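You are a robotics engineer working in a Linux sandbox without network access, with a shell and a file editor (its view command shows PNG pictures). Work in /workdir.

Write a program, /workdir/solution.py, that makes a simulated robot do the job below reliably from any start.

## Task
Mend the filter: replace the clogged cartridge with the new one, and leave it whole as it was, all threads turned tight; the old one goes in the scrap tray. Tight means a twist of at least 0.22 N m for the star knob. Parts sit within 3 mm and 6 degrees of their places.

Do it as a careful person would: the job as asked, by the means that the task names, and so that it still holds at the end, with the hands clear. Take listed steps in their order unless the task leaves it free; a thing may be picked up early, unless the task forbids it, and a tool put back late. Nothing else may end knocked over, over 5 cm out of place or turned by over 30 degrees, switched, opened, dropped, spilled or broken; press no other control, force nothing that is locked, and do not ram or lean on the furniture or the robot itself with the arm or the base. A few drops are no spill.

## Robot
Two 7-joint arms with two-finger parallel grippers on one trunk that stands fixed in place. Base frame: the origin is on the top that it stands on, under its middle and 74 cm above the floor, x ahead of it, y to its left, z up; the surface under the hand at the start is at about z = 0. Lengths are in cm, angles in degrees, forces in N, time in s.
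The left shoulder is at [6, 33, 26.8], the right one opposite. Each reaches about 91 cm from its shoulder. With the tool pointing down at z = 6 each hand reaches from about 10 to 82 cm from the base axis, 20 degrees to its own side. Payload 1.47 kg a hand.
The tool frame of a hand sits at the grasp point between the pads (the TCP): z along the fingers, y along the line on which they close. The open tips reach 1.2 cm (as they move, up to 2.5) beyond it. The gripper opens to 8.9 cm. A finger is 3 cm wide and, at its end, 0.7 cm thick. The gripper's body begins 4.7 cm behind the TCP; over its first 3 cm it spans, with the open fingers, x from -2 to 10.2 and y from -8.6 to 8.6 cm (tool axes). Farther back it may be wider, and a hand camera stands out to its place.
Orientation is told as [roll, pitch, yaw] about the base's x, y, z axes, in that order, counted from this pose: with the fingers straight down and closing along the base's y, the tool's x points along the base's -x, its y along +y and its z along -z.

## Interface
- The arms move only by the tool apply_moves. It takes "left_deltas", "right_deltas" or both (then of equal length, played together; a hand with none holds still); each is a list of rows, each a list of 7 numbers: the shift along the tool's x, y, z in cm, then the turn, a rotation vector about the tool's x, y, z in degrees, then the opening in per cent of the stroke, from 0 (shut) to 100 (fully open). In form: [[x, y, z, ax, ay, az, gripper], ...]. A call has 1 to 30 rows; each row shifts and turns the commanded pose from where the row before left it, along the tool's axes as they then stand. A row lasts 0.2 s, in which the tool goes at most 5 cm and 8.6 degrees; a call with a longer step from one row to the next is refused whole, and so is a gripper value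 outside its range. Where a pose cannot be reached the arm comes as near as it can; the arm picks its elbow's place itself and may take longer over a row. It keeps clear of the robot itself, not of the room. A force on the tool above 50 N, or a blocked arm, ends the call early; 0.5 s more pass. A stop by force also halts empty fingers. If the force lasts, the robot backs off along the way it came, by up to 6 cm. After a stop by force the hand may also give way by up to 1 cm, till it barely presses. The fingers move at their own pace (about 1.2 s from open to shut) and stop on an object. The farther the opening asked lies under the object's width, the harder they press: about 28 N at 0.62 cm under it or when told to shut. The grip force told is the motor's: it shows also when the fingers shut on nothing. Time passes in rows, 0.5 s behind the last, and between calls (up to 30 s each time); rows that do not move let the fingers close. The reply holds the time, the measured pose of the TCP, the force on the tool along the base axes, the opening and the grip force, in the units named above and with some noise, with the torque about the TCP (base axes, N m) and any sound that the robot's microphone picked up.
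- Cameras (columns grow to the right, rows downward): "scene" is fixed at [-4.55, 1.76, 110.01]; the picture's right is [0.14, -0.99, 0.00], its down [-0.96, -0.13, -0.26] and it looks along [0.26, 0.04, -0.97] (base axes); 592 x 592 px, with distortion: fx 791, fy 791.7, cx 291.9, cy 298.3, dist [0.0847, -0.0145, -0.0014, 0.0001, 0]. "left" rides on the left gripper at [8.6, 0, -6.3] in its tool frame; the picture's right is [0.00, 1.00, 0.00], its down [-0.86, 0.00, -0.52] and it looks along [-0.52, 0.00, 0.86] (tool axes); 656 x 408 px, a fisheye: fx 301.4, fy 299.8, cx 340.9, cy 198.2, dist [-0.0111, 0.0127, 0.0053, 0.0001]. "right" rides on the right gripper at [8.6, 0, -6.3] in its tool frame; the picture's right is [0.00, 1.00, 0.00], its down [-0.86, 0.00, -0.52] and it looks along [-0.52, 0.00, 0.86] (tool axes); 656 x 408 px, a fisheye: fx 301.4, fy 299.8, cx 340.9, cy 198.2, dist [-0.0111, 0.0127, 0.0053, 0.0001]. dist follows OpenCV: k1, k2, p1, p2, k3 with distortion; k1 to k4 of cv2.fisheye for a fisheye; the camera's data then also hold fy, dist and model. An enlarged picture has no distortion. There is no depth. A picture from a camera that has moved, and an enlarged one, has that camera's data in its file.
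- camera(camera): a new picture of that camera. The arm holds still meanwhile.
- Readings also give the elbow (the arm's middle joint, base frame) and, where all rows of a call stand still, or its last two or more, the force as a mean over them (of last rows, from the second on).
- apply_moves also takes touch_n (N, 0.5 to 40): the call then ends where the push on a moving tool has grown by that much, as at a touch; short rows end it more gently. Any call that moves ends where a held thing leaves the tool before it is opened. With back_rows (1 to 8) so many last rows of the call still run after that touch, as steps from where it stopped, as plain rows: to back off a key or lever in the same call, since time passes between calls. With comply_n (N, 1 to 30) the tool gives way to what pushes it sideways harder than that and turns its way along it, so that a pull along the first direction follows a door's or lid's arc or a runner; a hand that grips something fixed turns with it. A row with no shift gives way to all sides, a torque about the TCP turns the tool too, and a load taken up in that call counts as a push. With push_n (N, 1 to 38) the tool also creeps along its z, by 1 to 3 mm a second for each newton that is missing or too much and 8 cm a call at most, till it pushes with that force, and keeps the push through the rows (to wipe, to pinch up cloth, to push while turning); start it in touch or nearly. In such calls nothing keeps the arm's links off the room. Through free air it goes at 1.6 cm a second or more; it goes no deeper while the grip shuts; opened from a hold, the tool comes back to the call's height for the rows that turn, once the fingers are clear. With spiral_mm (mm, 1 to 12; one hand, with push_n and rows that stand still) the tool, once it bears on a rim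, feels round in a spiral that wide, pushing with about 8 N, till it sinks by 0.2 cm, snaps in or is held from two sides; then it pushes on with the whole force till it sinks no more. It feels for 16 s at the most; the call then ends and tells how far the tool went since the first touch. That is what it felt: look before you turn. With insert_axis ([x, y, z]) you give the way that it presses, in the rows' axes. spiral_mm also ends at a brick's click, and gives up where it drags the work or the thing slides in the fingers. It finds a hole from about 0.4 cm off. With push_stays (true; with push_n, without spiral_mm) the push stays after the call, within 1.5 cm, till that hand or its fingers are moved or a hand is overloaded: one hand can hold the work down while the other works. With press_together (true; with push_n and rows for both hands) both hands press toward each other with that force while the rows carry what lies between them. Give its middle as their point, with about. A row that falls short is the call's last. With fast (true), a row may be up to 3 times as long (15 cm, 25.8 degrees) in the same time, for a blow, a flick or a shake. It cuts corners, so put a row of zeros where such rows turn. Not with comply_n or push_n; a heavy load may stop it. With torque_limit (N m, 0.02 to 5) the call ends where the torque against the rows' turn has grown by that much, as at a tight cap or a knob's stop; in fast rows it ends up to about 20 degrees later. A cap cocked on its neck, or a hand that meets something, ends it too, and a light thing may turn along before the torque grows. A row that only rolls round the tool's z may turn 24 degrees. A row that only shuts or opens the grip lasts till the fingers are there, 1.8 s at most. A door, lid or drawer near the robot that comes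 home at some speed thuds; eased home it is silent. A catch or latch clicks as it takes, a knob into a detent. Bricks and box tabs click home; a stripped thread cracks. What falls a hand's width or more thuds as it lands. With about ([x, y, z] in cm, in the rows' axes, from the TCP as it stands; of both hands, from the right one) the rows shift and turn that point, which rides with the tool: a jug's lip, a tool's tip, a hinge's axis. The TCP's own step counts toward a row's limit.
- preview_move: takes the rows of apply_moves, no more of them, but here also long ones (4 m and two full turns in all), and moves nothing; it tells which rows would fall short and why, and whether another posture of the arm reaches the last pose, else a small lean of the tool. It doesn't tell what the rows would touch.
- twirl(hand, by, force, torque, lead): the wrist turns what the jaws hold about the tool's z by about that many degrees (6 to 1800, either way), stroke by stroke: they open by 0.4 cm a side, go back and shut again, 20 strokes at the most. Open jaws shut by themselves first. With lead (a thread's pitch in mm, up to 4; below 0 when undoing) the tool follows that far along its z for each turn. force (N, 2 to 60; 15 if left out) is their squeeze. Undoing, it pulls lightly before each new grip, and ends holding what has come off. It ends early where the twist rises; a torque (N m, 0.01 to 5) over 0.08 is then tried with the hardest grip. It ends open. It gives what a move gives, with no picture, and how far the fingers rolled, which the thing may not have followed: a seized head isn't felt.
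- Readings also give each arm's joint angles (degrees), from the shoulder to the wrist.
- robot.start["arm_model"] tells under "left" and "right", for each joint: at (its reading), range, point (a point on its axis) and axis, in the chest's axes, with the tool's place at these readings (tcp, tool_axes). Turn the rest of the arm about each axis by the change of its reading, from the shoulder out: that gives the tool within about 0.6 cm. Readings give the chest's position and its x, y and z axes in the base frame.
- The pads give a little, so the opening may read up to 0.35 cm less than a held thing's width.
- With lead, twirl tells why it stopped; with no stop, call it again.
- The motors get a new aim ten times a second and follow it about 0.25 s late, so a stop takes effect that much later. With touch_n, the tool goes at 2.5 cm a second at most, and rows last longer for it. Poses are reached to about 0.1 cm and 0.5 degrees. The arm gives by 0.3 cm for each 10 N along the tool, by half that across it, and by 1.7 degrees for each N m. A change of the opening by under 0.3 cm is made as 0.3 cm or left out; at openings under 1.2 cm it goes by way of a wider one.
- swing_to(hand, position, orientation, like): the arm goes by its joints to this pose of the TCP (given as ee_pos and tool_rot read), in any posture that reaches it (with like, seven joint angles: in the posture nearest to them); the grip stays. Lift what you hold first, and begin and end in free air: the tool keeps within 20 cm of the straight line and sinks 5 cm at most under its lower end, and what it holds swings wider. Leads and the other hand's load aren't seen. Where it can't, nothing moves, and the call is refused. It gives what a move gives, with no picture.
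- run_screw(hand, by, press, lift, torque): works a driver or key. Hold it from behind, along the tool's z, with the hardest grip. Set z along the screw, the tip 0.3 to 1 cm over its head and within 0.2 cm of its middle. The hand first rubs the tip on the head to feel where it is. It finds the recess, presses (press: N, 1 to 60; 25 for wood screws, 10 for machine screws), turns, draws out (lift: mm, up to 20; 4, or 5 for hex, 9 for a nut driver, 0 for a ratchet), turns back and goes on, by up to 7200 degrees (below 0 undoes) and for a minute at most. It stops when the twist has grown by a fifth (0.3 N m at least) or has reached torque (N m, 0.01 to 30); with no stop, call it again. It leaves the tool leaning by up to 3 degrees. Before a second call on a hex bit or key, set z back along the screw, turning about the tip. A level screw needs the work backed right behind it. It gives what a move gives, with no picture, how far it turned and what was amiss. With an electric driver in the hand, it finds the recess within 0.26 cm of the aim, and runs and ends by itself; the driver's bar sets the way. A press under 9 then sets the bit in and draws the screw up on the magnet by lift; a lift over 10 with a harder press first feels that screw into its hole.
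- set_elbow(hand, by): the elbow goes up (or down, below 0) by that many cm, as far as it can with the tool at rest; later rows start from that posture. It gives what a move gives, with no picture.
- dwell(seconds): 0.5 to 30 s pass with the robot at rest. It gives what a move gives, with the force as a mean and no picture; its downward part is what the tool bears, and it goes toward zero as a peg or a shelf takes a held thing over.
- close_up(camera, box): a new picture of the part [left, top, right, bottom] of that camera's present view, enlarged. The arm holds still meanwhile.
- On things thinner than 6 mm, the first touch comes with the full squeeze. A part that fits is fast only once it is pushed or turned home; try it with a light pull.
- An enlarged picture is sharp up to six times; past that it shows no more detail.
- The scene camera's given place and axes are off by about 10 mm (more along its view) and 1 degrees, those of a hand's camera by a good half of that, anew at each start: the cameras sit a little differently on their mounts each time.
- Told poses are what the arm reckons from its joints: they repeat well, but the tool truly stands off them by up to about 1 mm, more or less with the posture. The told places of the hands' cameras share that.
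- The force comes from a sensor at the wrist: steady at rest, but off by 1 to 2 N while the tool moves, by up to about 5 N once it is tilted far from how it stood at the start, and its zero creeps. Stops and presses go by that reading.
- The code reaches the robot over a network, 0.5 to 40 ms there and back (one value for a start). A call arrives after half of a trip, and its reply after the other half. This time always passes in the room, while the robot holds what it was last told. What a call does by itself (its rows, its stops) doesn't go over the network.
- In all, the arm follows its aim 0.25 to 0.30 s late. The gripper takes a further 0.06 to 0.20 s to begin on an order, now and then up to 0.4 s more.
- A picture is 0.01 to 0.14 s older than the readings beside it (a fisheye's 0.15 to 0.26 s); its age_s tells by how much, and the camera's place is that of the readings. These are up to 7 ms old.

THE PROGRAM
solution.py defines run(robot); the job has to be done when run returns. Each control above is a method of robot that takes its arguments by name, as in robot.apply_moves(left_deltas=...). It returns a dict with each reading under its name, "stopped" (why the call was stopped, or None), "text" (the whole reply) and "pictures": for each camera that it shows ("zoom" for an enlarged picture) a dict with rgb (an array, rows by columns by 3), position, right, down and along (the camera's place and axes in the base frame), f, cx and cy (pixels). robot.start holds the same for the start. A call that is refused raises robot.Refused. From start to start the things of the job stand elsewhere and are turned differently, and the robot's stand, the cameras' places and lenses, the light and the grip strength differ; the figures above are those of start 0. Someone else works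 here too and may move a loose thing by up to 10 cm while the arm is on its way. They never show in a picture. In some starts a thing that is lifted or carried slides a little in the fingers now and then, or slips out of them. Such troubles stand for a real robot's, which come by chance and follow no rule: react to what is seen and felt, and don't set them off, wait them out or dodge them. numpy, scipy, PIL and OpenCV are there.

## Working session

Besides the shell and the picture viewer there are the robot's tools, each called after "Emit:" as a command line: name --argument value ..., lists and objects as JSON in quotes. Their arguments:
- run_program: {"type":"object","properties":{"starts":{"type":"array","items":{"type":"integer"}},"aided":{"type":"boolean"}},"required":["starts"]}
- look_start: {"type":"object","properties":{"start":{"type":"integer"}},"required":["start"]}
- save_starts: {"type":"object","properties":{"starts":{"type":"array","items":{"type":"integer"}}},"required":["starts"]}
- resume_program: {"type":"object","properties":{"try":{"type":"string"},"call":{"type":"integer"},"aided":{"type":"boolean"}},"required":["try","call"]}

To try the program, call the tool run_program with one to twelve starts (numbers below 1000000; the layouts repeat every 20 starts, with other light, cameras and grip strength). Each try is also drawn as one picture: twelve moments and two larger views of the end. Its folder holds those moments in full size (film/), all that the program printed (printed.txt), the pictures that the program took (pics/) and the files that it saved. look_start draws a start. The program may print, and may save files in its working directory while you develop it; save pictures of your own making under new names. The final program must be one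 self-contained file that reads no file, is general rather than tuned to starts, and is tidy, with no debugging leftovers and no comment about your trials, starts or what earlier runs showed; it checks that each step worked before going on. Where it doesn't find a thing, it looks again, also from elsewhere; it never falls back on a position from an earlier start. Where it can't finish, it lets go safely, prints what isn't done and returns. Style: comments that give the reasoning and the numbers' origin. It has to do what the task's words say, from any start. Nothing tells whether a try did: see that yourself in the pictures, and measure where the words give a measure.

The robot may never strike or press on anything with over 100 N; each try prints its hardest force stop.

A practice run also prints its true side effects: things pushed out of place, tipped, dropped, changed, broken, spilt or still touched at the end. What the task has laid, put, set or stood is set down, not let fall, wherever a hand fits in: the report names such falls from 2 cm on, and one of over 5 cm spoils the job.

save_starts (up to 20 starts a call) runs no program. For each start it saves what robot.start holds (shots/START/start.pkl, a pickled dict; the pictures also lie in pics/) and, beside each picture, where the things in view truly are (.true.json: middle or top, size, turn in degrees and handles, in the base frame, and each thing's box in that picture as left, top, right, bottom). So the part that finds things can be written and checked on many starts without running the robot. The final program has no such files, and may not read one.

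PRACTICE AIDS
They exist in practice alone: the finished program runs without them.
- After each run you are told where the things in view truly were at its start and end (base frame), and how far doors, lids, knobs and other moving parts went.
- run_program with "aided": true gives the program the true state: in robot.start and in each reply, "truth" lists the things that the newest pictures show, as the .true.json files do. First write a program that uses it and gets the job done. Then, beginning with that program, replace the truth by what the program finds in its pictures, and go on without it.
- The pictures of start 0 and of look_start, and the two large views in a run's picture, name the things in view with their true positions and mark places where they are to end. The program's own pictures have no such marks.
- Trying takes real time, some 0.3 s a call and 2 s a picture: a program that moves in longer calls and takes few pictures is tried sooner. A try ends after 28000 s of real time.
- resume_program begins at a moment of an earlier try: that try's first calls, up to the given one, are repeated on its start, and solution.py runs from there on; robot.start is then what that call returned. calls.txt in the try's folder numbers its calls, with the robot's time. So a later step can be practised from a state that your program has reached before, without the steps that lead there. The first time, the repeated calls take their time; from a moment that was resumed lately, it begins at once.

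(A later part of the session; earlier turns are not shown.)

```bash
cd /workdir && ls && wc -l src/* && cat src/00_head.py src/10_view.py
```

```text
build.sh
cal.pkl
cal.py
d1.py
dev.py
dl.py
dv.py
e1.py
e2.py
e3.py
e4.py
e5.py
ev
exp1.py
g1.py
g2.py
g3.py
geo.py
lg
lib0.py
mk.py
mkres.py
mont.py
old
pics
reach.py
runs
shots
solution.py
src
start0
t1.py
t2.py
t3.py
t4.py
t5.py
v
   24 src/00_head.py
  145 src/10_view.py
  188 src/20_shape.py
  123 src/30_parts.py
   71 src/35_bench.py
  209 src/40_hand.py
  543 src/50_job.py
 1303 total
from contextlib import suppress
from dataclasses import dataclass, replace
from functools import cached_property
from itertools import product

import cv2
import numpy as np
from scipy.optimize import least_squares
from scipy.spatial.transform import Rotation

STROKE = 8.88
NEAREST, FARTHEST = 18.5, 68.0
STUD = 6.2
WORK_AREA, WORK_SPAN = (35, 0), 72
STUD_TOP = 12.5
COVER_SEAT, CARTRIDGE_SEAT, KNOB_SEAT, THREAD_START, FILTER_TOP = 2.4, 3.0, 10.5, 11.2, 13.5
PITCH = 1.25
TIGHT = 0.35
TRAY_FLOOR, TRAY_RIM = 0.4, 3.0
TALL = 27.0
SURVEY, CARRY, HOVER = 34.0, 23.0, 7.5
SPARE = 2.4
BRISK, GENTLE = 0.5, 0.2

# --------------------------------------------------------------------------
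# Poses and pictures
# --------------------------------------------------------------------------

UP = np.array([0.0, 0.0, 1.0])
FINGERS_DOWN = np.diag([-1.0, 1.0, -1.0])  # the tool's axes at roll, pitch, yaw = 0


class Trouble(Exception):
    """A step failed in a way that trying again will not put right."""


class Slipped(Exception):
    """What the hand held has left it."""


def wrap(angle, period=360.0):
    return (angle + period / 2) % period - period / 2


def heading(vector):
    return np.degrees(np.arctan2(vector[1], vector[0]))


def direction(angle):
    return np.array([np.cos(np.radians(angle)), np.sin(np.radians(angle)), 0.0])


def unit(vector):
    return vector / np.linalg.norm(vector, axis=-1, keepdims=True)


def at_height(point, z):
    return np.array([point[0], point[1], z], float)


def apart(a, b):
    """The level distance between places."""
    return np.linalg.norm(np.asarray(a)[..., :2] - np.asarray(b)[..., :2], axis=-1)


def turned(rotation_vector):
    return Rotation.from_rotvec(rotation_vector, degrees=True).as_matrix()


def turn_of(matrix):
    return Rotation.from_matrix(matrix).as_rotvec(degrees=True)


def tool_down(yaw, lean=0.0):
    """Fingers down, the camera on the side away from yaw; lean raises the camera."""
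    return turned(UP * yaw) @ FINGERS_DOWN @ turned([0, lean, 0])


def yaw_of(tool):
    """The yaw of a tool, from its closing line, which stays level when it leans."""
    return wrap(heading(tool[:, 1]) - 90)


class View:
    """A picture with its camera. mount corrects the camera's told place (cm) and
    turn (degrees), both in the camera's own axes."""

    def __init__(self, picture, mount=np.zeros(6)):
        told = np.array([picture["right"], picture["down"], picture["along"]], float)
        self.picture = picture
        self.rgb = picture["rgb"]
        self.position = np.array(picture["position"]) + mount[:3] @ told
        self.axes = turned(mount[3:]) @ told

    def project(self, points):
        """Base-frame points (..., 3) to pixels (..., 2); far outside if behind."""
        lens = self.picture
        x, y, z = np.moveaxis((points - self.position) @ self.axes.T, -1, 0)
        if lens.get("model") == "fisheye":
            r = np.hypot(x, y) + 1e-9
            angle = np.arctan2(r, z)
            scale = angle * np.polyval([*lens["dist"][::-1], 1], angle ** 2) / r
            hidden = angle > 1.05  # the fisheye's image circle ends near 62 degrees
        else:
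            scale = 1 / np.maximum(z, 1e-3)
            r2 = (x * x + y * y) * scale ** 2
            hidden = r2 > 9
            if "dist" in lens:
                hidden = r2 > 1  # beyond the picture, where the polynomial folds back
                scale = scale * (1 + lens["dist"][0] * r2 + lens["dist"][1] * r2 ** 2)
        pixels = np.stack([lens["cx"] + lens["f"] * x * scale,
                           lens["cy"] + lens.get("fy", lens["f"]) * y * scale], -1)
        return np.where(hidden[..., None], -1e4, pixels)

    def shows(self, pixels, margin=2):
        rows, columns = self.rgb.shape[:2]
        return ((pixels >= margin) & (pixels <= np.array([columns, rows]) - 1 - margin)).all(-1)

    def from_above(self, image, plan, z):
        """The image as it would look from straight above if all of it lay at height z."""
        return sample(image, self.project(plan.points(z)))

    @cached_property
    def colours(self):
        """Masks by hue and saturation. Whatever the light, the bench top stays near hue
        190 and saturation 0.5, the cover near hue 222 and the tray near hue 0."""
        smooth = cv2.GaussianBlur(self.rgb, (0, 0), 0.8).astype(np.float32) / 255
        hue, saturation, value = cv2.split(cv2.cvtColor(smooth, cv2.COLOR_RGB2HSV))
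        bench = (hue > 165) & (hue < 206) & (saturation > 0.32) & (value > 0.12)
        level = np.median(value[bench]) if bench.any() else 0.5
        masks = {
            "bench": bench & (value > 0.4 * level),
            "blue": (hue > 210) & (hue < 245) & (saturation > 0.45) & (value > 0.3 * level),
            "red": (np.abs(wrap(hue)) < 12) & (saturation > 0.35) & (value > 0.3 * level),
            "tan": (hue > 13) & (hue < 65) & (saturation > 0.12) & (value > 0.15 * level),
            "pale": (saturation < 0.27) & (value > 0.85 * level),
            "dark": (saturation < 0.33) & (value < 0.85 * level) | (value < 0.4 * level),
        }
        return {name: mask.astype(np.float32) for name, mask in masks.items()}

    def mask(self, colours):
        return np.max([self.colours[name] for name in colours], axis=0)


def sample(image, pixels):
    """The image at a 2-D array of pixels, interpolated; 0 outside."""
    pixels = pixels.astype(np.float32)
    return cv2.remap(image, pixels[..., 0], pixels[..., 1], cv2.INTER_LINEAR)


class Plan:
    """A square of the bench as a grid: x runs along the columns, y along the rows."""

    def __init__(self, centre, half, cell):
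        self.cell = cell
        self.corner = np.array(centre[:2], float) - half
        steps = np.arange(round(2 * half / cell) + 1)
        self.places = self.place(np.dstack(np.meshgrid(steps, steps)))

    def points(self, z):
        return np.dstack([self.places, np.full(self.places.shape[:2], z)])

    def place(self, cells):
        return self.corner + np.asarray(cells) * self.cell

    def cells(self, places):
        return (np.asarray(places)[..., :2] - self.corner) / self.cell
```

```bash
cd /workdir && cat src/20_shape.py src/30_parts.py
```

```text
# --------------------------------------------------------------------------
# Measuring a part: its edges are laid on those in a picture
# --------------------------------------------------------------------------

class Pose:
    """Where a part is: the middle of its foot, and its axes (z through its top)."""

    def __init__(self, foot, axes=np.eye(3)):
        self.foot, self.axes = np.array(foot, float), axes

    def __call__(self, points):
        return self.foot + np.asarray(points) @ self.axes.T

    @property
    def tilt(self):
        return np.degrees(np.arccos(np.clip(self.axes[2, 2], -1, 1)))

    @property
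    def spin(self):
        return heading(self.axes[:, 0])

    def shifted(self, shift):
        return Pose(self.foot + shift, self.axes)

    def turned_about(self, pivot, rotation):
        """Turned about a point of its own."""
        axes = rotation @ self.axes
        return Pose(self(pivot) - axes @ pivot, axes)

    def spun(self, angle):
        return Pose(self.foot, self.axes @ turned(UP * angle))

    def seen_from(self, position, axes):
        return Pose((self.foot - position) @ axes, axes.T @ self.axes)

    def carried_by(self, position, axes):
        return Pose(position + axes @ self.foot, axes @ self.axes)


def ring(radius, count, x=0.0, lobe=0.0):
    """A circle, or with lobe a star of six lobes."""
    angles = np.linspace(0, 2 * np.pi, count, endpoint=False)
    radii = radius + lobe * np.cos(6 * angles)
    return np.c_[x + radii * np.cos(angles), radii * np.sin(angles), np.zeros(count)]


def oblong(half_length, half_width):
    along, across = np.linspace(-half_length, half_length, 50), np.linspace(-half_width, half_width, 10)
    half = np.r_[np.c_[along, np.full(50, -half_width)], np.c_[np.full(8, half_length), across[1:-1]]]
    return np.c_[np.r_[half, -half], np.zeros(2 * len(half))]


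def edge(outline, z, *faces):
    """Edge points along a closed, anticlockwise outline at a height, as rows of point,
    tangent and the normals of the one or two faces that meet there."""
    points = outline + UP * z
    tangents = unit(np.roll(points, -1, 0) - np.roll(points, 1, 0))
    upward = np.broadcast_to(UP, points.shape)
    normals = {"outside": np.cross(tangents, UP), "above": upward, "below": -upward}
    return np.stack([points, tangents, normals[faces[0]], normals[faces[-1]]], 1)


def wall(outline, low, high, count):
    """The like for the upright lines between the facets of a wall."""
    facets = np.cross(unit(np.roll(outline, -1, 0) - outline), UP)
    upward = np.broadcast_to(UP, outline.shape)
    return np.concatenate([np.stack([outline + UP * z, upward, facets, np.roll(facets, 1, 0)], 1)
                           for z in np.linspace(low, high, count)])


class Shape:
    """A part's creases, which show if either of their faces does; its contours, which show
    only against the background; the discs (height, radius) of it that hide what is behind
    them; and the turn about its axis after which it looks the same (0 for a round part)."""

    def __init__(self, creases, contours, discs, period=0):
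        self.edges, self.discs, self.period = np.concatenate(creases + contours), discs, period
        self.is_crease = np.arange(len(self.edges)) < sum(map(len, creases))
        self.inside = np.concatenate([ring(0.7 * radius, 12) + UP * z for z, radius in discs])

    def span(self, pose):
        """The heights of its lowest and highest point."""
        heights = pose(self.edges[:, 0])[:, 2]
        return heights.min(), heights.max()

    def outline(self, view, pose):
        """The edge points that show at a pose, with their pixels and normals in the picture."""
        points, tangents, face, other_face = np.moveaxis(self.edges, 1, 0)
        sight = (view.position - pose.foot) @ pose.axes - points
        one, other = (sight * face).sum(1) > 0, (sight * other_face).sum(1) > 0
        seen = np.where(self.is_crease, one | other, one ^ other)
        for z, radius in self.discs:
            share = (z - points[:, 2]) / (sight[:, 2] + 1e-9)
            through = np.hypot(*(points + share[:, None] * sight)[:, :2].T) < radius
            seen &= ~(through & (share > 1e-3) & (share < 1))
        points, tangents = points[seen], tangents[seen]
        pixels = view.project(pose(points))
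        along = view.project(pose(points + 0.01 * tangents)) - pixels + 1e-9
        inside = view.shows(pixels)
        return points[inside], pixels[inside], unit(along[inside, ::-1] * [1, -1])


class EdgeFit:
    """Finds the pose at which a shape's edges lie on those of a picture. The part turns
    about its point pivot, and is about as far off as the place near."""

    def __init__(self, view, kind, pivot, near):
        self.view, self.shape, self.pivot = view, kind.shape, pivot
        self.mask = view.mask(kind.colours)
        ends = view.project(near + np.outer([0, 0.1], view.axes[0]))
        self.scale = 10 * np.linalg.norm(ends[1] - ends[0])  # pixels to the cm at the part
        self.coarse, self.fine = self.slopes(0.07), self.slopes(0.02)

    def slopes(self, blur):
        """How the three colours change per cm across and down the blurred picture. The
        logarithm makes an edge on the black knob count like one on the white cap."""
        smooth = cv2.GaussianBlur(np.log(self.view.rgb.astype(np.float32) + 25), (0, 0),
                                  max(0.8, blur * self.scale))
        return [cv2.Sobel(smooth, cv2.CV_32F, *order, scale=self.scale / 8) for order in ((1, 0), (0, 1))]

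    @staticmethod
    def strength(slopes, pixels, normals):
        across, down = (sample(slope, pixels) for slope in slopes)
        return np.linalg.norm(across * normals[..., :1] + down * normals[..., 1:], axis=-1)

    def fill(self, pose, shifts=np.zeros((1, 3))):
        """For each shift of a pose, the share of the part that has the part's colour."""
        return sample(self.mask, self.view.project(pose(self.shape.inside) + shifts[:, None])).mean(1)

    def slide(self, pose, shifts):
        """The best of these shifts of a pose, with its rough merit."""
        points, _, normals = self.shape.outline(self.view, pose)
        if len(points) < 20:
            return -np.inf, pose
        pixels = self.view.project(pose(points[::2]) + shifts[:, None])
        merits = (np.tanh(self.strength(self.coarse, pixels, normals[::2]) / 1.5) - 0.5).sum(1)
        merits += 40 * self.fill(pose, shifts)
        return merits.max(), pose.shifted(shifts[merits.argmax()])

    def refine(self, guess, leeway, frame):
        """Draw each edge point to the nearest strong edge, in an ever narrower band. The part
        may shift and turn by about leeway along the axes of frame (0 holds it), and spin.
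        Gives the pose and, for each edge point, how well the picture bears it out."""
        leeway = np.r_[leeway, self.shape.period]
        step, free = np.zeros(7), np.flatnonzero(leeway)

        def pose_at(values):
            step[free] = values
            return (guess.spun(step[6]).turned_about(self.pivot, turned(frame @ step[3:6]))
                    .shifted(frame @ step[:3]))

        def gaps(values):
            return ((self.view.project(pose_at(values)(points)) - found) * normals).sum(1) / self.scale

        values = step[free]
        for band in (0.25, 0.15, 0.1, 0.06, 0.06):
            points, pixels, normals = self.shape.outline(self.view, pose_at(values))
            if len(points) < 20:
                return guess, np.zeros(1000)
            offsets = np.linspace(-band, band, 41)
            lines = pixels[:, None] + self.scale * offsets[:, None] * normals[:, None]
            strength = self.strength(self.fine, lines, normals[:, None])
            peaks = np.arange(len(points)), (strength * np.exp(-(offsets / band) ** 2)).argmax(1)
            found, weight = lines[peaks], np.tanh(strength[peaks] / 2.5)
            # Edges are good to about 0.2 mm; those farther off belong to something else.
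            values = least_squares(lambda v: np.r_[gaps(v) * weight / 0.02, v / leeway[free]],
                                   values, loss="soft_l1", x_scale=leeway[free], max_nfev=8).x
        return pose_at(values), weight * np.exp(-(gaps(values) / 0.04) ** 2)

    def best(self, guesses, shifts, leeway, frame=np.eye(3)):
        """The pose that explains most of the picture, and the share of its edges borne out."""
        tries = sorted((self.slide(guess, shifts) for guess in guesses), key=lambda one: -one[0])
        fits = [self.refine(pose, leeway, frame) for pose in [guesses[0], *(one[1] for one in tries[:10])]]
        pose, support = max(fits, key=lambda fit: (fit[1] - 0.4).sum() + 80 * self.fill(fit[0]))
        self.last=float(self.fill(pose)[0]); globals()['FILL']=self.last
        return pose, float(support.mean())


def spread(reach, step):
    """Steps to both sides, the smallest first."""
    count = int(np.ceil(reach / step))
    return np.array(sorted(np.arange(-count, count + 1) * step, key=abs))


def grid(first, second, axes=np.eye(3)[:2]):
    return np.array(list(product(first, second))) @ axes


# --------------------------------------------------------------------------
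# The parts, and how they are found in a picture
# --------------------------------------------------------------------------

@dataclass(frozen=True)
class Kind:
    """A kind of part. Heights count from its foot."""
    shape: Shape
    colours: tuple      # the masks in which it shows
    top: tuple          # the height and radius of its round top
    height: float
    reach: float        # how far it stands out from its axis
    hold: float         # the height of the TCP when it is gripped
    width: float        # the opening when it is gripped
    rests: tuple        # the tilts at which it can come to rest
    sure: float         # the share of its edges that a picture must bear out

    @property
    def pivot(self):
        return UP * self.top[0]

    @property
    def centre(self):
        return UP * {3.0: 2.0, 10.5: 8.0, 6.4: 3.2}[self.height]

    def box(self, pose, margin):
        """The corners of a box that holds the part with some room to spare."""
        across = self.top[1] + margin
        return pose(list(product((-self.reach - margin, self.reach + margin), (-across, across),
                                 (-margin, self.height + margin))))

    def spins(self, pose, step):
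        return [pose.spun(angle) for angle in spread(self.shape.period / 2, step)]


def cover_shape():
    """Blue on blue shows poorly, so of the lid only the contours and the holes count."""
    lid, bar, head, bowl = ring(3.7, 60), oblong(7.4, 1.2), ring(1.25, 20), ring(3.35, 30)
    beside, beyond = np.abs(lid[:, 1]) > 1.5, np.abs(bar[:, 0]) > 3.8
    return Shape([edge(ring(0.55, 16, x), 8.1, "above") for x in (-STUD, STUD)],
                 [edge(lid, 7.95, "outside", "above")[beside], edge(lid, 7.3, "outside", "below")[beside],
                  edge(bar, 8.0, "outside", "above")[beyond], edge(bar, 7.45, "outside", "below")[beyond],
                  edge(head, 10.45, "outside", "above"), wall(head, 9.2, 10.3, 4),
                  edge(bowl, 0, "outside", "below"), wall(bowl, 0.5, 6.5, 8)],
                 discs=[(8.0, 3.6), (10.4, 1.2)], period=180)


def knob_shape():
    star, hub = ring(1.586, 60, lobe=0.193), ring(0.925, 36)
    return Shape([edge(star, 3.0, "outside", "above"), edge(star, 1.68, "outside", "below"),
                  edge(ring(0.42, 36), 3.0, "above"), edge(hub, 0, "outside", "below"),
                  edge(ring(0.42, 36), 0, "below")],
                 [wall(hub, 0.1, 1.6, 10), wall(star, 1.9, 2.8, 5)],
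                 discs=[(0.0, 0.9), (0.8, 0.9), (1.68, 1.5), (2.3, 1.38), (3.0, 1.38)], period=60)


def cartridge_shape():
    cap = ring(2.5, 60)
    return Shape([edge(cap, 6.3, "outside", "above"), edge(cap, 5.68, "outside"),
                  edge(cap, 0.7, "outside"), edge(cap, 0, "outside", "below"),
                  edge(ring(1.05, 36), 0, "below")],
                 [wall(cap, 0.15, 0.55, 2), wall(cap, 5.85, 6.2, 2), wall(ring(2.35, 30), 1, 5.4, 10)],
                 discs=[(0.5, 2.4), (5.9, 2.4)])


KNOB = Kind(knob_shape(), ("dark", "tan"), top=(3.0, 1.5), height=3.0, reach=1.8, hold=2.8, width=3.4,
            rests=(0, 65, 90, 180), sure=0.66)
COVER = Kind(cover_shape(), ("blue",), top=(8.1, 3.7), height=10.5, reach=7.4, hold=10.8, width=2.5,
             rests=(0, 88, 135), sure=0.36)
NEW = Kind(cartridge_shape(), ("pale",), top=(6.4, 2.5), height=6.4, reach=2.5, hold=5.5, width=4.9,
           rests=(0, 90, 180), sure=0.6)
OLD = replace(NEW, colours=("tan",))


def disc(radius, cell):
    """A round window for filters on a plan."""
    steps = np.sort(spread(radius, cell))
    return (np.hypot(*np.meshgrid(steps, steps)) <= radius).astype(np.float32)


def sightings(view, kind, z):
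    """Points at which a part of this kind may show, each with how likely it is: its colours
    gather in a patch of its size, best with bench all round."""
    plan = Plan(WORK_AREA, WORK_SPAN, 0.4)
    height, radius = kind.top
    mask, bench = (view.from_above(view.mask(colours), plan, z + height) for colours in (kind.colours, ["bench"]))
    size = radius / plan.cell
    patch = cv2.GaussianBlur(mask, (0, 0), 0.6 * size) - cv2.GaussianBlur(mask, (0, 0), 1.5 * size)
    bench = cv2.GaussianBlur(bench, (0, 0), 6 / plan.cell)
    peaks = (patch == cv2.dilate(patch, disc(radius, plan.cell).astype(np.uint8))) & (patch > 0.1) & (bench > 0.1)
    return list(zip(plan.points(z + height)[peaks], (patch + bench)[peaks]))


def fit_standing(view, kind, guess, reach, rise=0.1):
    """The pose of a part that stands within reach of a guess, and about rise of its height."""
    fit = EdgeFit(view, kind, kind.pivot, guess(kind.pivot))
    return fit.best(kind.spins(guess, 6), grid(spread(reach, 0.15), spread(reach, 0.15)), [3, 3, rise, 0, 0, 0])


def fit_held(view, kind, guess, tool):
    """The pose of a part between the pads, where it can only slide along the tool's x and z
    and swing about its y."""
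    fit = EdgeFit(view, kind, kind.pivot, guess(kind.pivot))
    guesses = [pose.turned_about(kind.pivot, turned(tool[:, 1] * angle))
               for angle in spread(18, 6) for pose in (kind.spins(guess, 15) if kind is KNOB else [guess])]
    shifts = grid(spread(0.6, 0.15), np.arange(-0.4, 2.5, 0.15), tool.T[[0, 2]])
    return fit.best(guesses, shifts, [1, 0.2, 2, 0.3, 15, 0], tool)


def fit_fallen(view, kind, point, floors, reach):
    """The pose of a part that shows at a point, and rests in any way on one of these heights."""
    sight, guesses = point - view.position, []
    for tilt in kind.rests:
        poses = kind.spins(Pose([0, 0, 0], turned([tilt, 0, 0])), 10)
        rises = [pose(kind.centre)[2] - kind.shape.span(pose)[0] for pose in poses]
        for (pose, rise), floor, bearing in product(zip(poses, rises), floors, range(0, 360, 12) if tilt % 180 else [0]):
            if rise < min(rises) + 0.07:
                axes = turned(UP * bearing) @ pose.axes
                guesses.append(Pose(point + sight * (floor + rise - point[2]) / sight[2] - axes @ kind.centre, axes))
    fit = EdgeFit(view, kind, kind.centre, point)
    return fit.best(guesses, grid(spread(reach, 0.2), spread(reach, 0.2)), [3, 3, 0.5, 10, 10, 20])
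```

```bash
cd /workdir && cat src/35_bench.py src/40_hand.py
```

```text
# --------------------------------------------------------------------------
# The bench: where there is room, and where the tray is
# --------------------------------------------------------------------------

def hand_outline():
    """Points of the underside of the open hand, in the tool's axes: the finger tips, their
    knuckles, the gripper's body and the camera."""
    blocks = [(-1.5, 1.5, 4.5, 2.0), (-1.5, 1.5, 7.5, -2.5), (-2, 10.2, 8.6, -4.7), (10, 13, 3, -6)]
    return np.array([(x, y, z) for near, far, side, z in blocks
                     for x in np.linspace(near, far, 6) for y in np.linspace(-side, side, 9)])


class Bench:
    """What the hands' pictures have shown of the bench top."""

    def __init__(self):
        self.plan = Plan(WORK_AREA, 60, 1.0)
        self.bare = np.zeros(self.plan.places.shape[:2], bool)
        self.red = self.bare.copy()

    def survey(self, view):
        """Specks of the right colour, as on the leaflet, do not count."""
        for seen, colour, z in ((self.bare, "bench", 0), (self.red, "red", TRAY_RIM / 2)):
            share = view.from_above(view.colours[colour], self.plan, z)
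            seen |= cv2.morphologyEx(share, cv2.MORPH_OPEN, np.ones((5, 5))) > 0.9

    def heights(self, body, items):
        """How high things may stand on each cell, given the filter's body and the items.
        What has never been seen bare is taken for tall, unless it is a small patch."""
        along, across = np.moveaxis((self.plan.places - body.foot[:2]) @ body.axes[:2, :2], -1, 0)
        on_filter = (np.abs(along) < 12) & (np.abs(across) < 7)
        unseen = cv2.morphologyEx((~self.bare).astype(np.uint8), cv2.MORPH_OPEN, np.ones((3, 3)))
        tall = cv2.morphologyEx((unseen & ~on_filter & ~self.red).astype(np.uint8), cv2.MORPH_OPEN,
                                disc(6, self.plan.cell).astype(np.uint8))
        # A tall thing's patch takes in the bench that it hides, so its border counts as lower.
        slope = np.minimum(NEW.height + 3 * self.room(tall == 0), TALL)
        heights = np.select([on_filter, tall > 0, self.red, unseen > 0],
                            [FILTER_TOP, slope, TRAY_RIM, NEW.height], 0).astype(np.float32)
        for item in items:
            under = apart(self.plan.places, item.pose.foot) < item.kind.reach + 1
            heights[under] = np.maximum(heights[under], item.pose.foot[2] + item.kind.height)
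        return heights

    def under(self, heights, points):
        return sample(heights, self.plan.cells(points)[None])[0]

    def crowding(self, heights, position, tool):
        """How deep the hand at this pose dips into things, on average, in cm."""
        points = position + hand_outline() @ tool.T
        return np.maximum(self.under(heights, points) - points[:, 2], 0).mean()

    def tallest(self, heights, start, end, radius):
        """The greatest height within a radius of the straight way."""
        grown = cv2.dilate(heights, disc(radius, self.plan.cell).astype(np.uint8))
        return self.under(grown, np.linspace(start, end, 40)).max()

    def room(self, taken):
        """For each cell, how far it is to the nearest that is taken."""
        return self.plan.cell * cv2.distanceTransform((~taken).astype(np.uint8), cv2.DIST_L2, 5)

    def tray_room(self, view):
        """For each cell, how far it lies inside the tray as this picture shows it. The tray
        is the one large red thing; its hull bridges what the fingers hide."""
        red = view.from_above(view.colours["red"], self.plan, TRAY_RIM / 2) > 0.5
        patches, _ = cv2.findContours(red.astype(np.uint8), cv2.RETR_EXTERNAL, cv2.CHAIN_APPROX_SIMPLE)
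        inside = np.zeros(red.shape, np.uint8)
        if patches:
            cv2.fillConvexPoly(inside, cv2.convexHull(max(patches, key=cv2.contourArea)), 1)
        return self.room(inside == 0) - self.plan.cell / 2


# --------------------------------------------------------------------------
# One arm with its gripper and camera
# --------------------------------------------------------------------------

class Hand:
    """Moves an arm by absolute poses, and takes pictures with its camera."""

    def __init__(self, robot, side):
        self.robot, self.side = robot, side
        self.model = {key: np.array(value) for key, value in robot.start["arm_model"][side].items()}
        self.chest = np.array(robot.start["chest position"])
        self.shoulder = self.chest + self.model["point"][0]
        self.sense = np.sign(self.model["axis"][0][2])  # which way the first joint counts
        self.load_width = None  # the opening on what it holds
        self.read(robot.start, trust=1)
        self.opening = min(100.0, 100 * self.gap / STROKE)
        self.mount = np.zeros(6)
        self.lens = robot.start["pictures"][side]
        self.lens_tool = self.position, self.tool

    def read(self, reply, trust):
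        """Take in a reply. Rows start from the commanded pose, which is never told and
        lies up to 1 mm off the measured one; so it is tracked here, and drawn toward
        the measured pose by the share trust."""
        self.reply = reply
        self.position = np.array(reply[self.side + "_ee_pos"], float)
        turn = Rotation.from_euler("xyz", reply[self.side + "_tool_rot"], degrees=True)
        self.tool = turn.as_matrix() @ FINGERS_DOWN
        self.gap = reply[self.side + "_finger_gap"]
        self.joints = np.array(reply[self.side + "_joint angles"])
        if trust == 1:
            self.aim, self.aim_tool = self.position, self.tool
        else:
            self.aim = self.aim + trust * (self.position - self.aim)
            self.aim_tool = self.aim_tool @ turned(trust * turn_of(self.aim_tool.T @ self.tool))
        if self.load_width and self.gap < self.load_width - 0.8:
            self.load_width = None
            raise Slipped
        return reply["stopped"]

    # Where the arm can go

    def forward(self, joints):
        """The TCP and the tool's axes at these joint angles."""
        model = self.model
        rotation, shift = np.eye(3), self.chest
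        for step, point in zip(turned(unit(model["axis"]) * (joints - model["at"])[:, None]),
                               model["point"]):
            shift, rotation = shift + rotation @ (point - step @ point), rotation @ step
        return shift + rotation @ model["tcp"], rotation @ model["tool_axes"].T

    def posture(self, position, tool):
        """Joint angles for a pose with the elbow up, which keeps the links off the bench
        and the mast; None where there are none."""
        def miss(joints):
            reached, axes = self.forward(joints)
            return np.r_[reached - position, turn_of(axes.T @ tool), 0.01 * joints[2]]

        low, high = self.model["range"].T + [[1], [-1]]
        guess = [self.sense * self.bearing(position), 0, 0, 120, 0, 60,
                 -self.sense * self.twist(position, yaw_of(tool))]
        fit = least_squares(miss, np.clip(guess, low + 1, high - 1), bounds=(low, high), max_nfev=40)
        return fit.x if np.abs(fit.fun[:6]).max() < 0.1 else None

    def bearing(self, position):
        return heading(position[:2] - self.shoulder[:2])

    def twist(self, position, yaw):
        """How far the last joint stands from its middle, where the camera is on the side
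        away from the shoulder."""
        return wrap(yaw - self.bearing(position) - 180)

    def yaw_for(self, position, twist):
        return wrap(self.bearing(position) + 180 + twist)

    def ease(self, position):
        """How far a place lies inside the ring that the fingers reach pointing down."""
        radius = apart(position, self.shoulder)
        return np.minimum(radius - NEAREST, FARTHEST - radius)

    # Moving

    def follow(self, poses, still=0, **options):
        """Play one row for each pose; tells why it was stopped, if it was."""
        poses = poses + poses[-1:] * still
        for first in range(0, len(poses), 30):
            rows = []
            for position, tool in poses[first:first + 30]:
                shift = (position - self.aim) @ self.aim_tool
                rows.append([*shift.tolist(), *turn_of(self.aim_tool.T @ tool).tolist(), self.opening])
                self.aim, self.aim_tool = position, tool
            reply = self.robot.apply_moves(**{self.side + "_deltas": rows}, **options)
            lost = reply["stopped"] or np.linalg.norm(reply[self.side + "_ee_pos"] - self.aim) > 0.3
            self.read(reply, trust=1 if lost or "push_n" in options else 0.3)
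            if lost:
                break
        return self.reply["stopped"]

    def move(self, position, tool=None, step=2.0, **options):
        """Go in a straight line, by step cm a row at the most."""
        tool = self.aim_tool if tool is None else tool
        shift, turn = position - self.aim, turn_of(self.aim_tool.T @ tool)
        rows = int(max(np.linalg.norm(shift) / step, np.linalg.norm(turn) / 8)) + 1
        return self.follow([(self.aim + share * shift, self.aim_tool @ turned(share * turn))
                            for share in np.arange(1, rows + 1) / rows], **options)

    def settle(self, position, tool):
        """Go to a pose and correct for the joints' play, to 0.4 mm where it can."""
        for _ in range(4):
            self.move(position, tool, step=1.0, still=1)
            if apart(self.position, position) < 0.04:
                break

    def feel_down(self, z, step):
        """Go straight down to a height, or till something is touched; tells if it was.
        The force reading wavers by 2 N in a move, so a touch is taken at 3.5 N."""
        return bool(self.move(at_height(self.aim, z), step=step, touch_n=3.5))

    def rise(self, z):
        if self.position[2] < z - 0.3:
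            self.move(at_height(self.aim, z))

    def travel(self, position, tool, over):
        """Go up to the height over, across, and end at the pose's yaw and lean above its
        place. The last joint turns the way that does not pass its end, and the way
        bends round the shoulder where it would come too near."""
        self.rise(over)
        start, end = self.aim, at_height(position, max(over, position[2]))
        wound = -self.sense * self.joints[6]
        twists = (wound + wrap(self.twist(start, yaw_of(self.aim_tool)) - wound),
                  self.twist(end, yaw_of(tool)))
        leans = [turn_of(tool_down(yaw_of(axes)).T @ axes) for axes in (self.aim_tool, tool)]
        nearest = min(apart(start, self.shoulder), apart(end, self.shoulder), NEAREST + 6)
        way = []
        for share in np.linspace(0, 1, 201):
            place = start + share * (end - start)
            place = place + direction(self.bearing(place)) * max(0, nearest - apart(place, self.shoulder))
            yaw = self.yaw_for(place, twists[0] + share * (twists[1] - twists[0]))
            way.append((place, tool_down(yaw) @ turned(leans[0] + share * (leans[1] - leans[0]))))
        # Rows of about 2.5 cm or 6 degrees, shorter at both ends so that nothing is jerked.
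        cost = np.cumsum([0] + [max(np.linalg.norm(b[0] - a[0]) / 2.5,
                                    np.linalg.norm(turn_of(a[1].T @ b[1])) / 5)
                                for a, b in zip(way, way[1:])])
        rows = int(cost[-1]) + 2
        shares = np.arange(1, rows + 1) / rows
        shares = shares - 0.3 * np.sin(2 * np.pi * shares) / (2 * np.pi)
        picks = np.minimum(np.searchsorted(cost, shares * cost[-1]), 200)
        self.follow([way[index] for index in picks[:-1]] + [(end, tool)])
        if self.is_at(end, tool) and abs(self.joints[2]) > 20:  # rows let the elbow sag sideways
            self.read(self.robot.set_elbow(hand=self.side, by=20), trust=0.3)
        if not self.is_at(end, tool) or np.abs(self.joints[[2, 4]]).max() > 60:
            self.swing(end, tool)

    def swing(self, position, tool):
        """Go by the joints into the elbow-up posture."""
        joints = self.posture(position, tool)
        orientation = Rotation.from_matrix(tool @ FINGERS_DOWN).as_euler("xyz", degrees=True)
        try:
            reply = self.robot.swing_to(hand=self.side, position=position.tolist(),
                                        orientation=orientation.tolist(),
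                                        like=(self.joints if joints is None else joints).tolist())
        except self.robot.Refused as refusal:
            raise Trouble(f"the {self.side} arm cannot get to {position.round()}: {refusal}")
        self.read(reply, trust=1)
        if not self.is_at(position, tool):
            raise Trouble(f"the {self.side} arm was stopped on its way to {position.round()}")
        self.aim, self.aim_tool = position, tool

    def is_at(self, position, tool):
        return (np.linalg.norm(self.position - position) < 0.5
                and np.linalg.norm(turn_of(self.tool.T @ tool)) < 2)

    def grip(self, gap):
        """Open to a gap in cm, or shut with 0, and wait till the fingers are there."""
        self.opening = min(100.0, 100 * gap / STROKE)
        self.follow([(self.aim, self.aim_tool)])
        self.follow([(self.aim, self.aim_tool)])

    def twirl(self, by, torque):
        """Turn a knob along its thread; tells why it stopped, if it did."""
        self.load_width = None
        stopped = self.read(self.robot.twirl(hand=self.side, by=by, lead=float(np.sign(by)) * PITCH,
                                             force=30, torque=torque), trust=1)
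        self.opening = 0.0 if self.reply[self.side + "_grasp_force"] > 5 else 100 * self.gap / STROKE
        return stopped or ""

    # Looking

    def rest(self):
        """A picture is up to 0.26 s old, and has to be of the pose that is told with it."""
        self.read(self.robot.dwell(seconds=0.5), trust=0)

    def look(self):
        self.rest()
        return View(self.robot.camera(camera=self.side)["pictures"][self.side], self.mount)

    def look_closely(self, points):
        """An enlarged picture that holds these base-frame points."""
        self.rest()
        position, tool = self.lens_tool
        as_at_first = position + (points - self.position) @ self.tool @ tool.T
        pixels = View(self.lens, self.mount).project(as_at_first)
        rows, columns = self.lens["rgb"].shape[:2]
        low = np.clip(pixels.min(0), 0, [columns - 60, rows - 60])
        high = np.clip(pixels.max(0), low + 59, [columns - 1, rows - 1])
        box = [int(value) for value in (*low, *high)]
        return View(self.robot.close_up(camera=self.side, box=box)["pictures"]["zoom"], self.mount)
```

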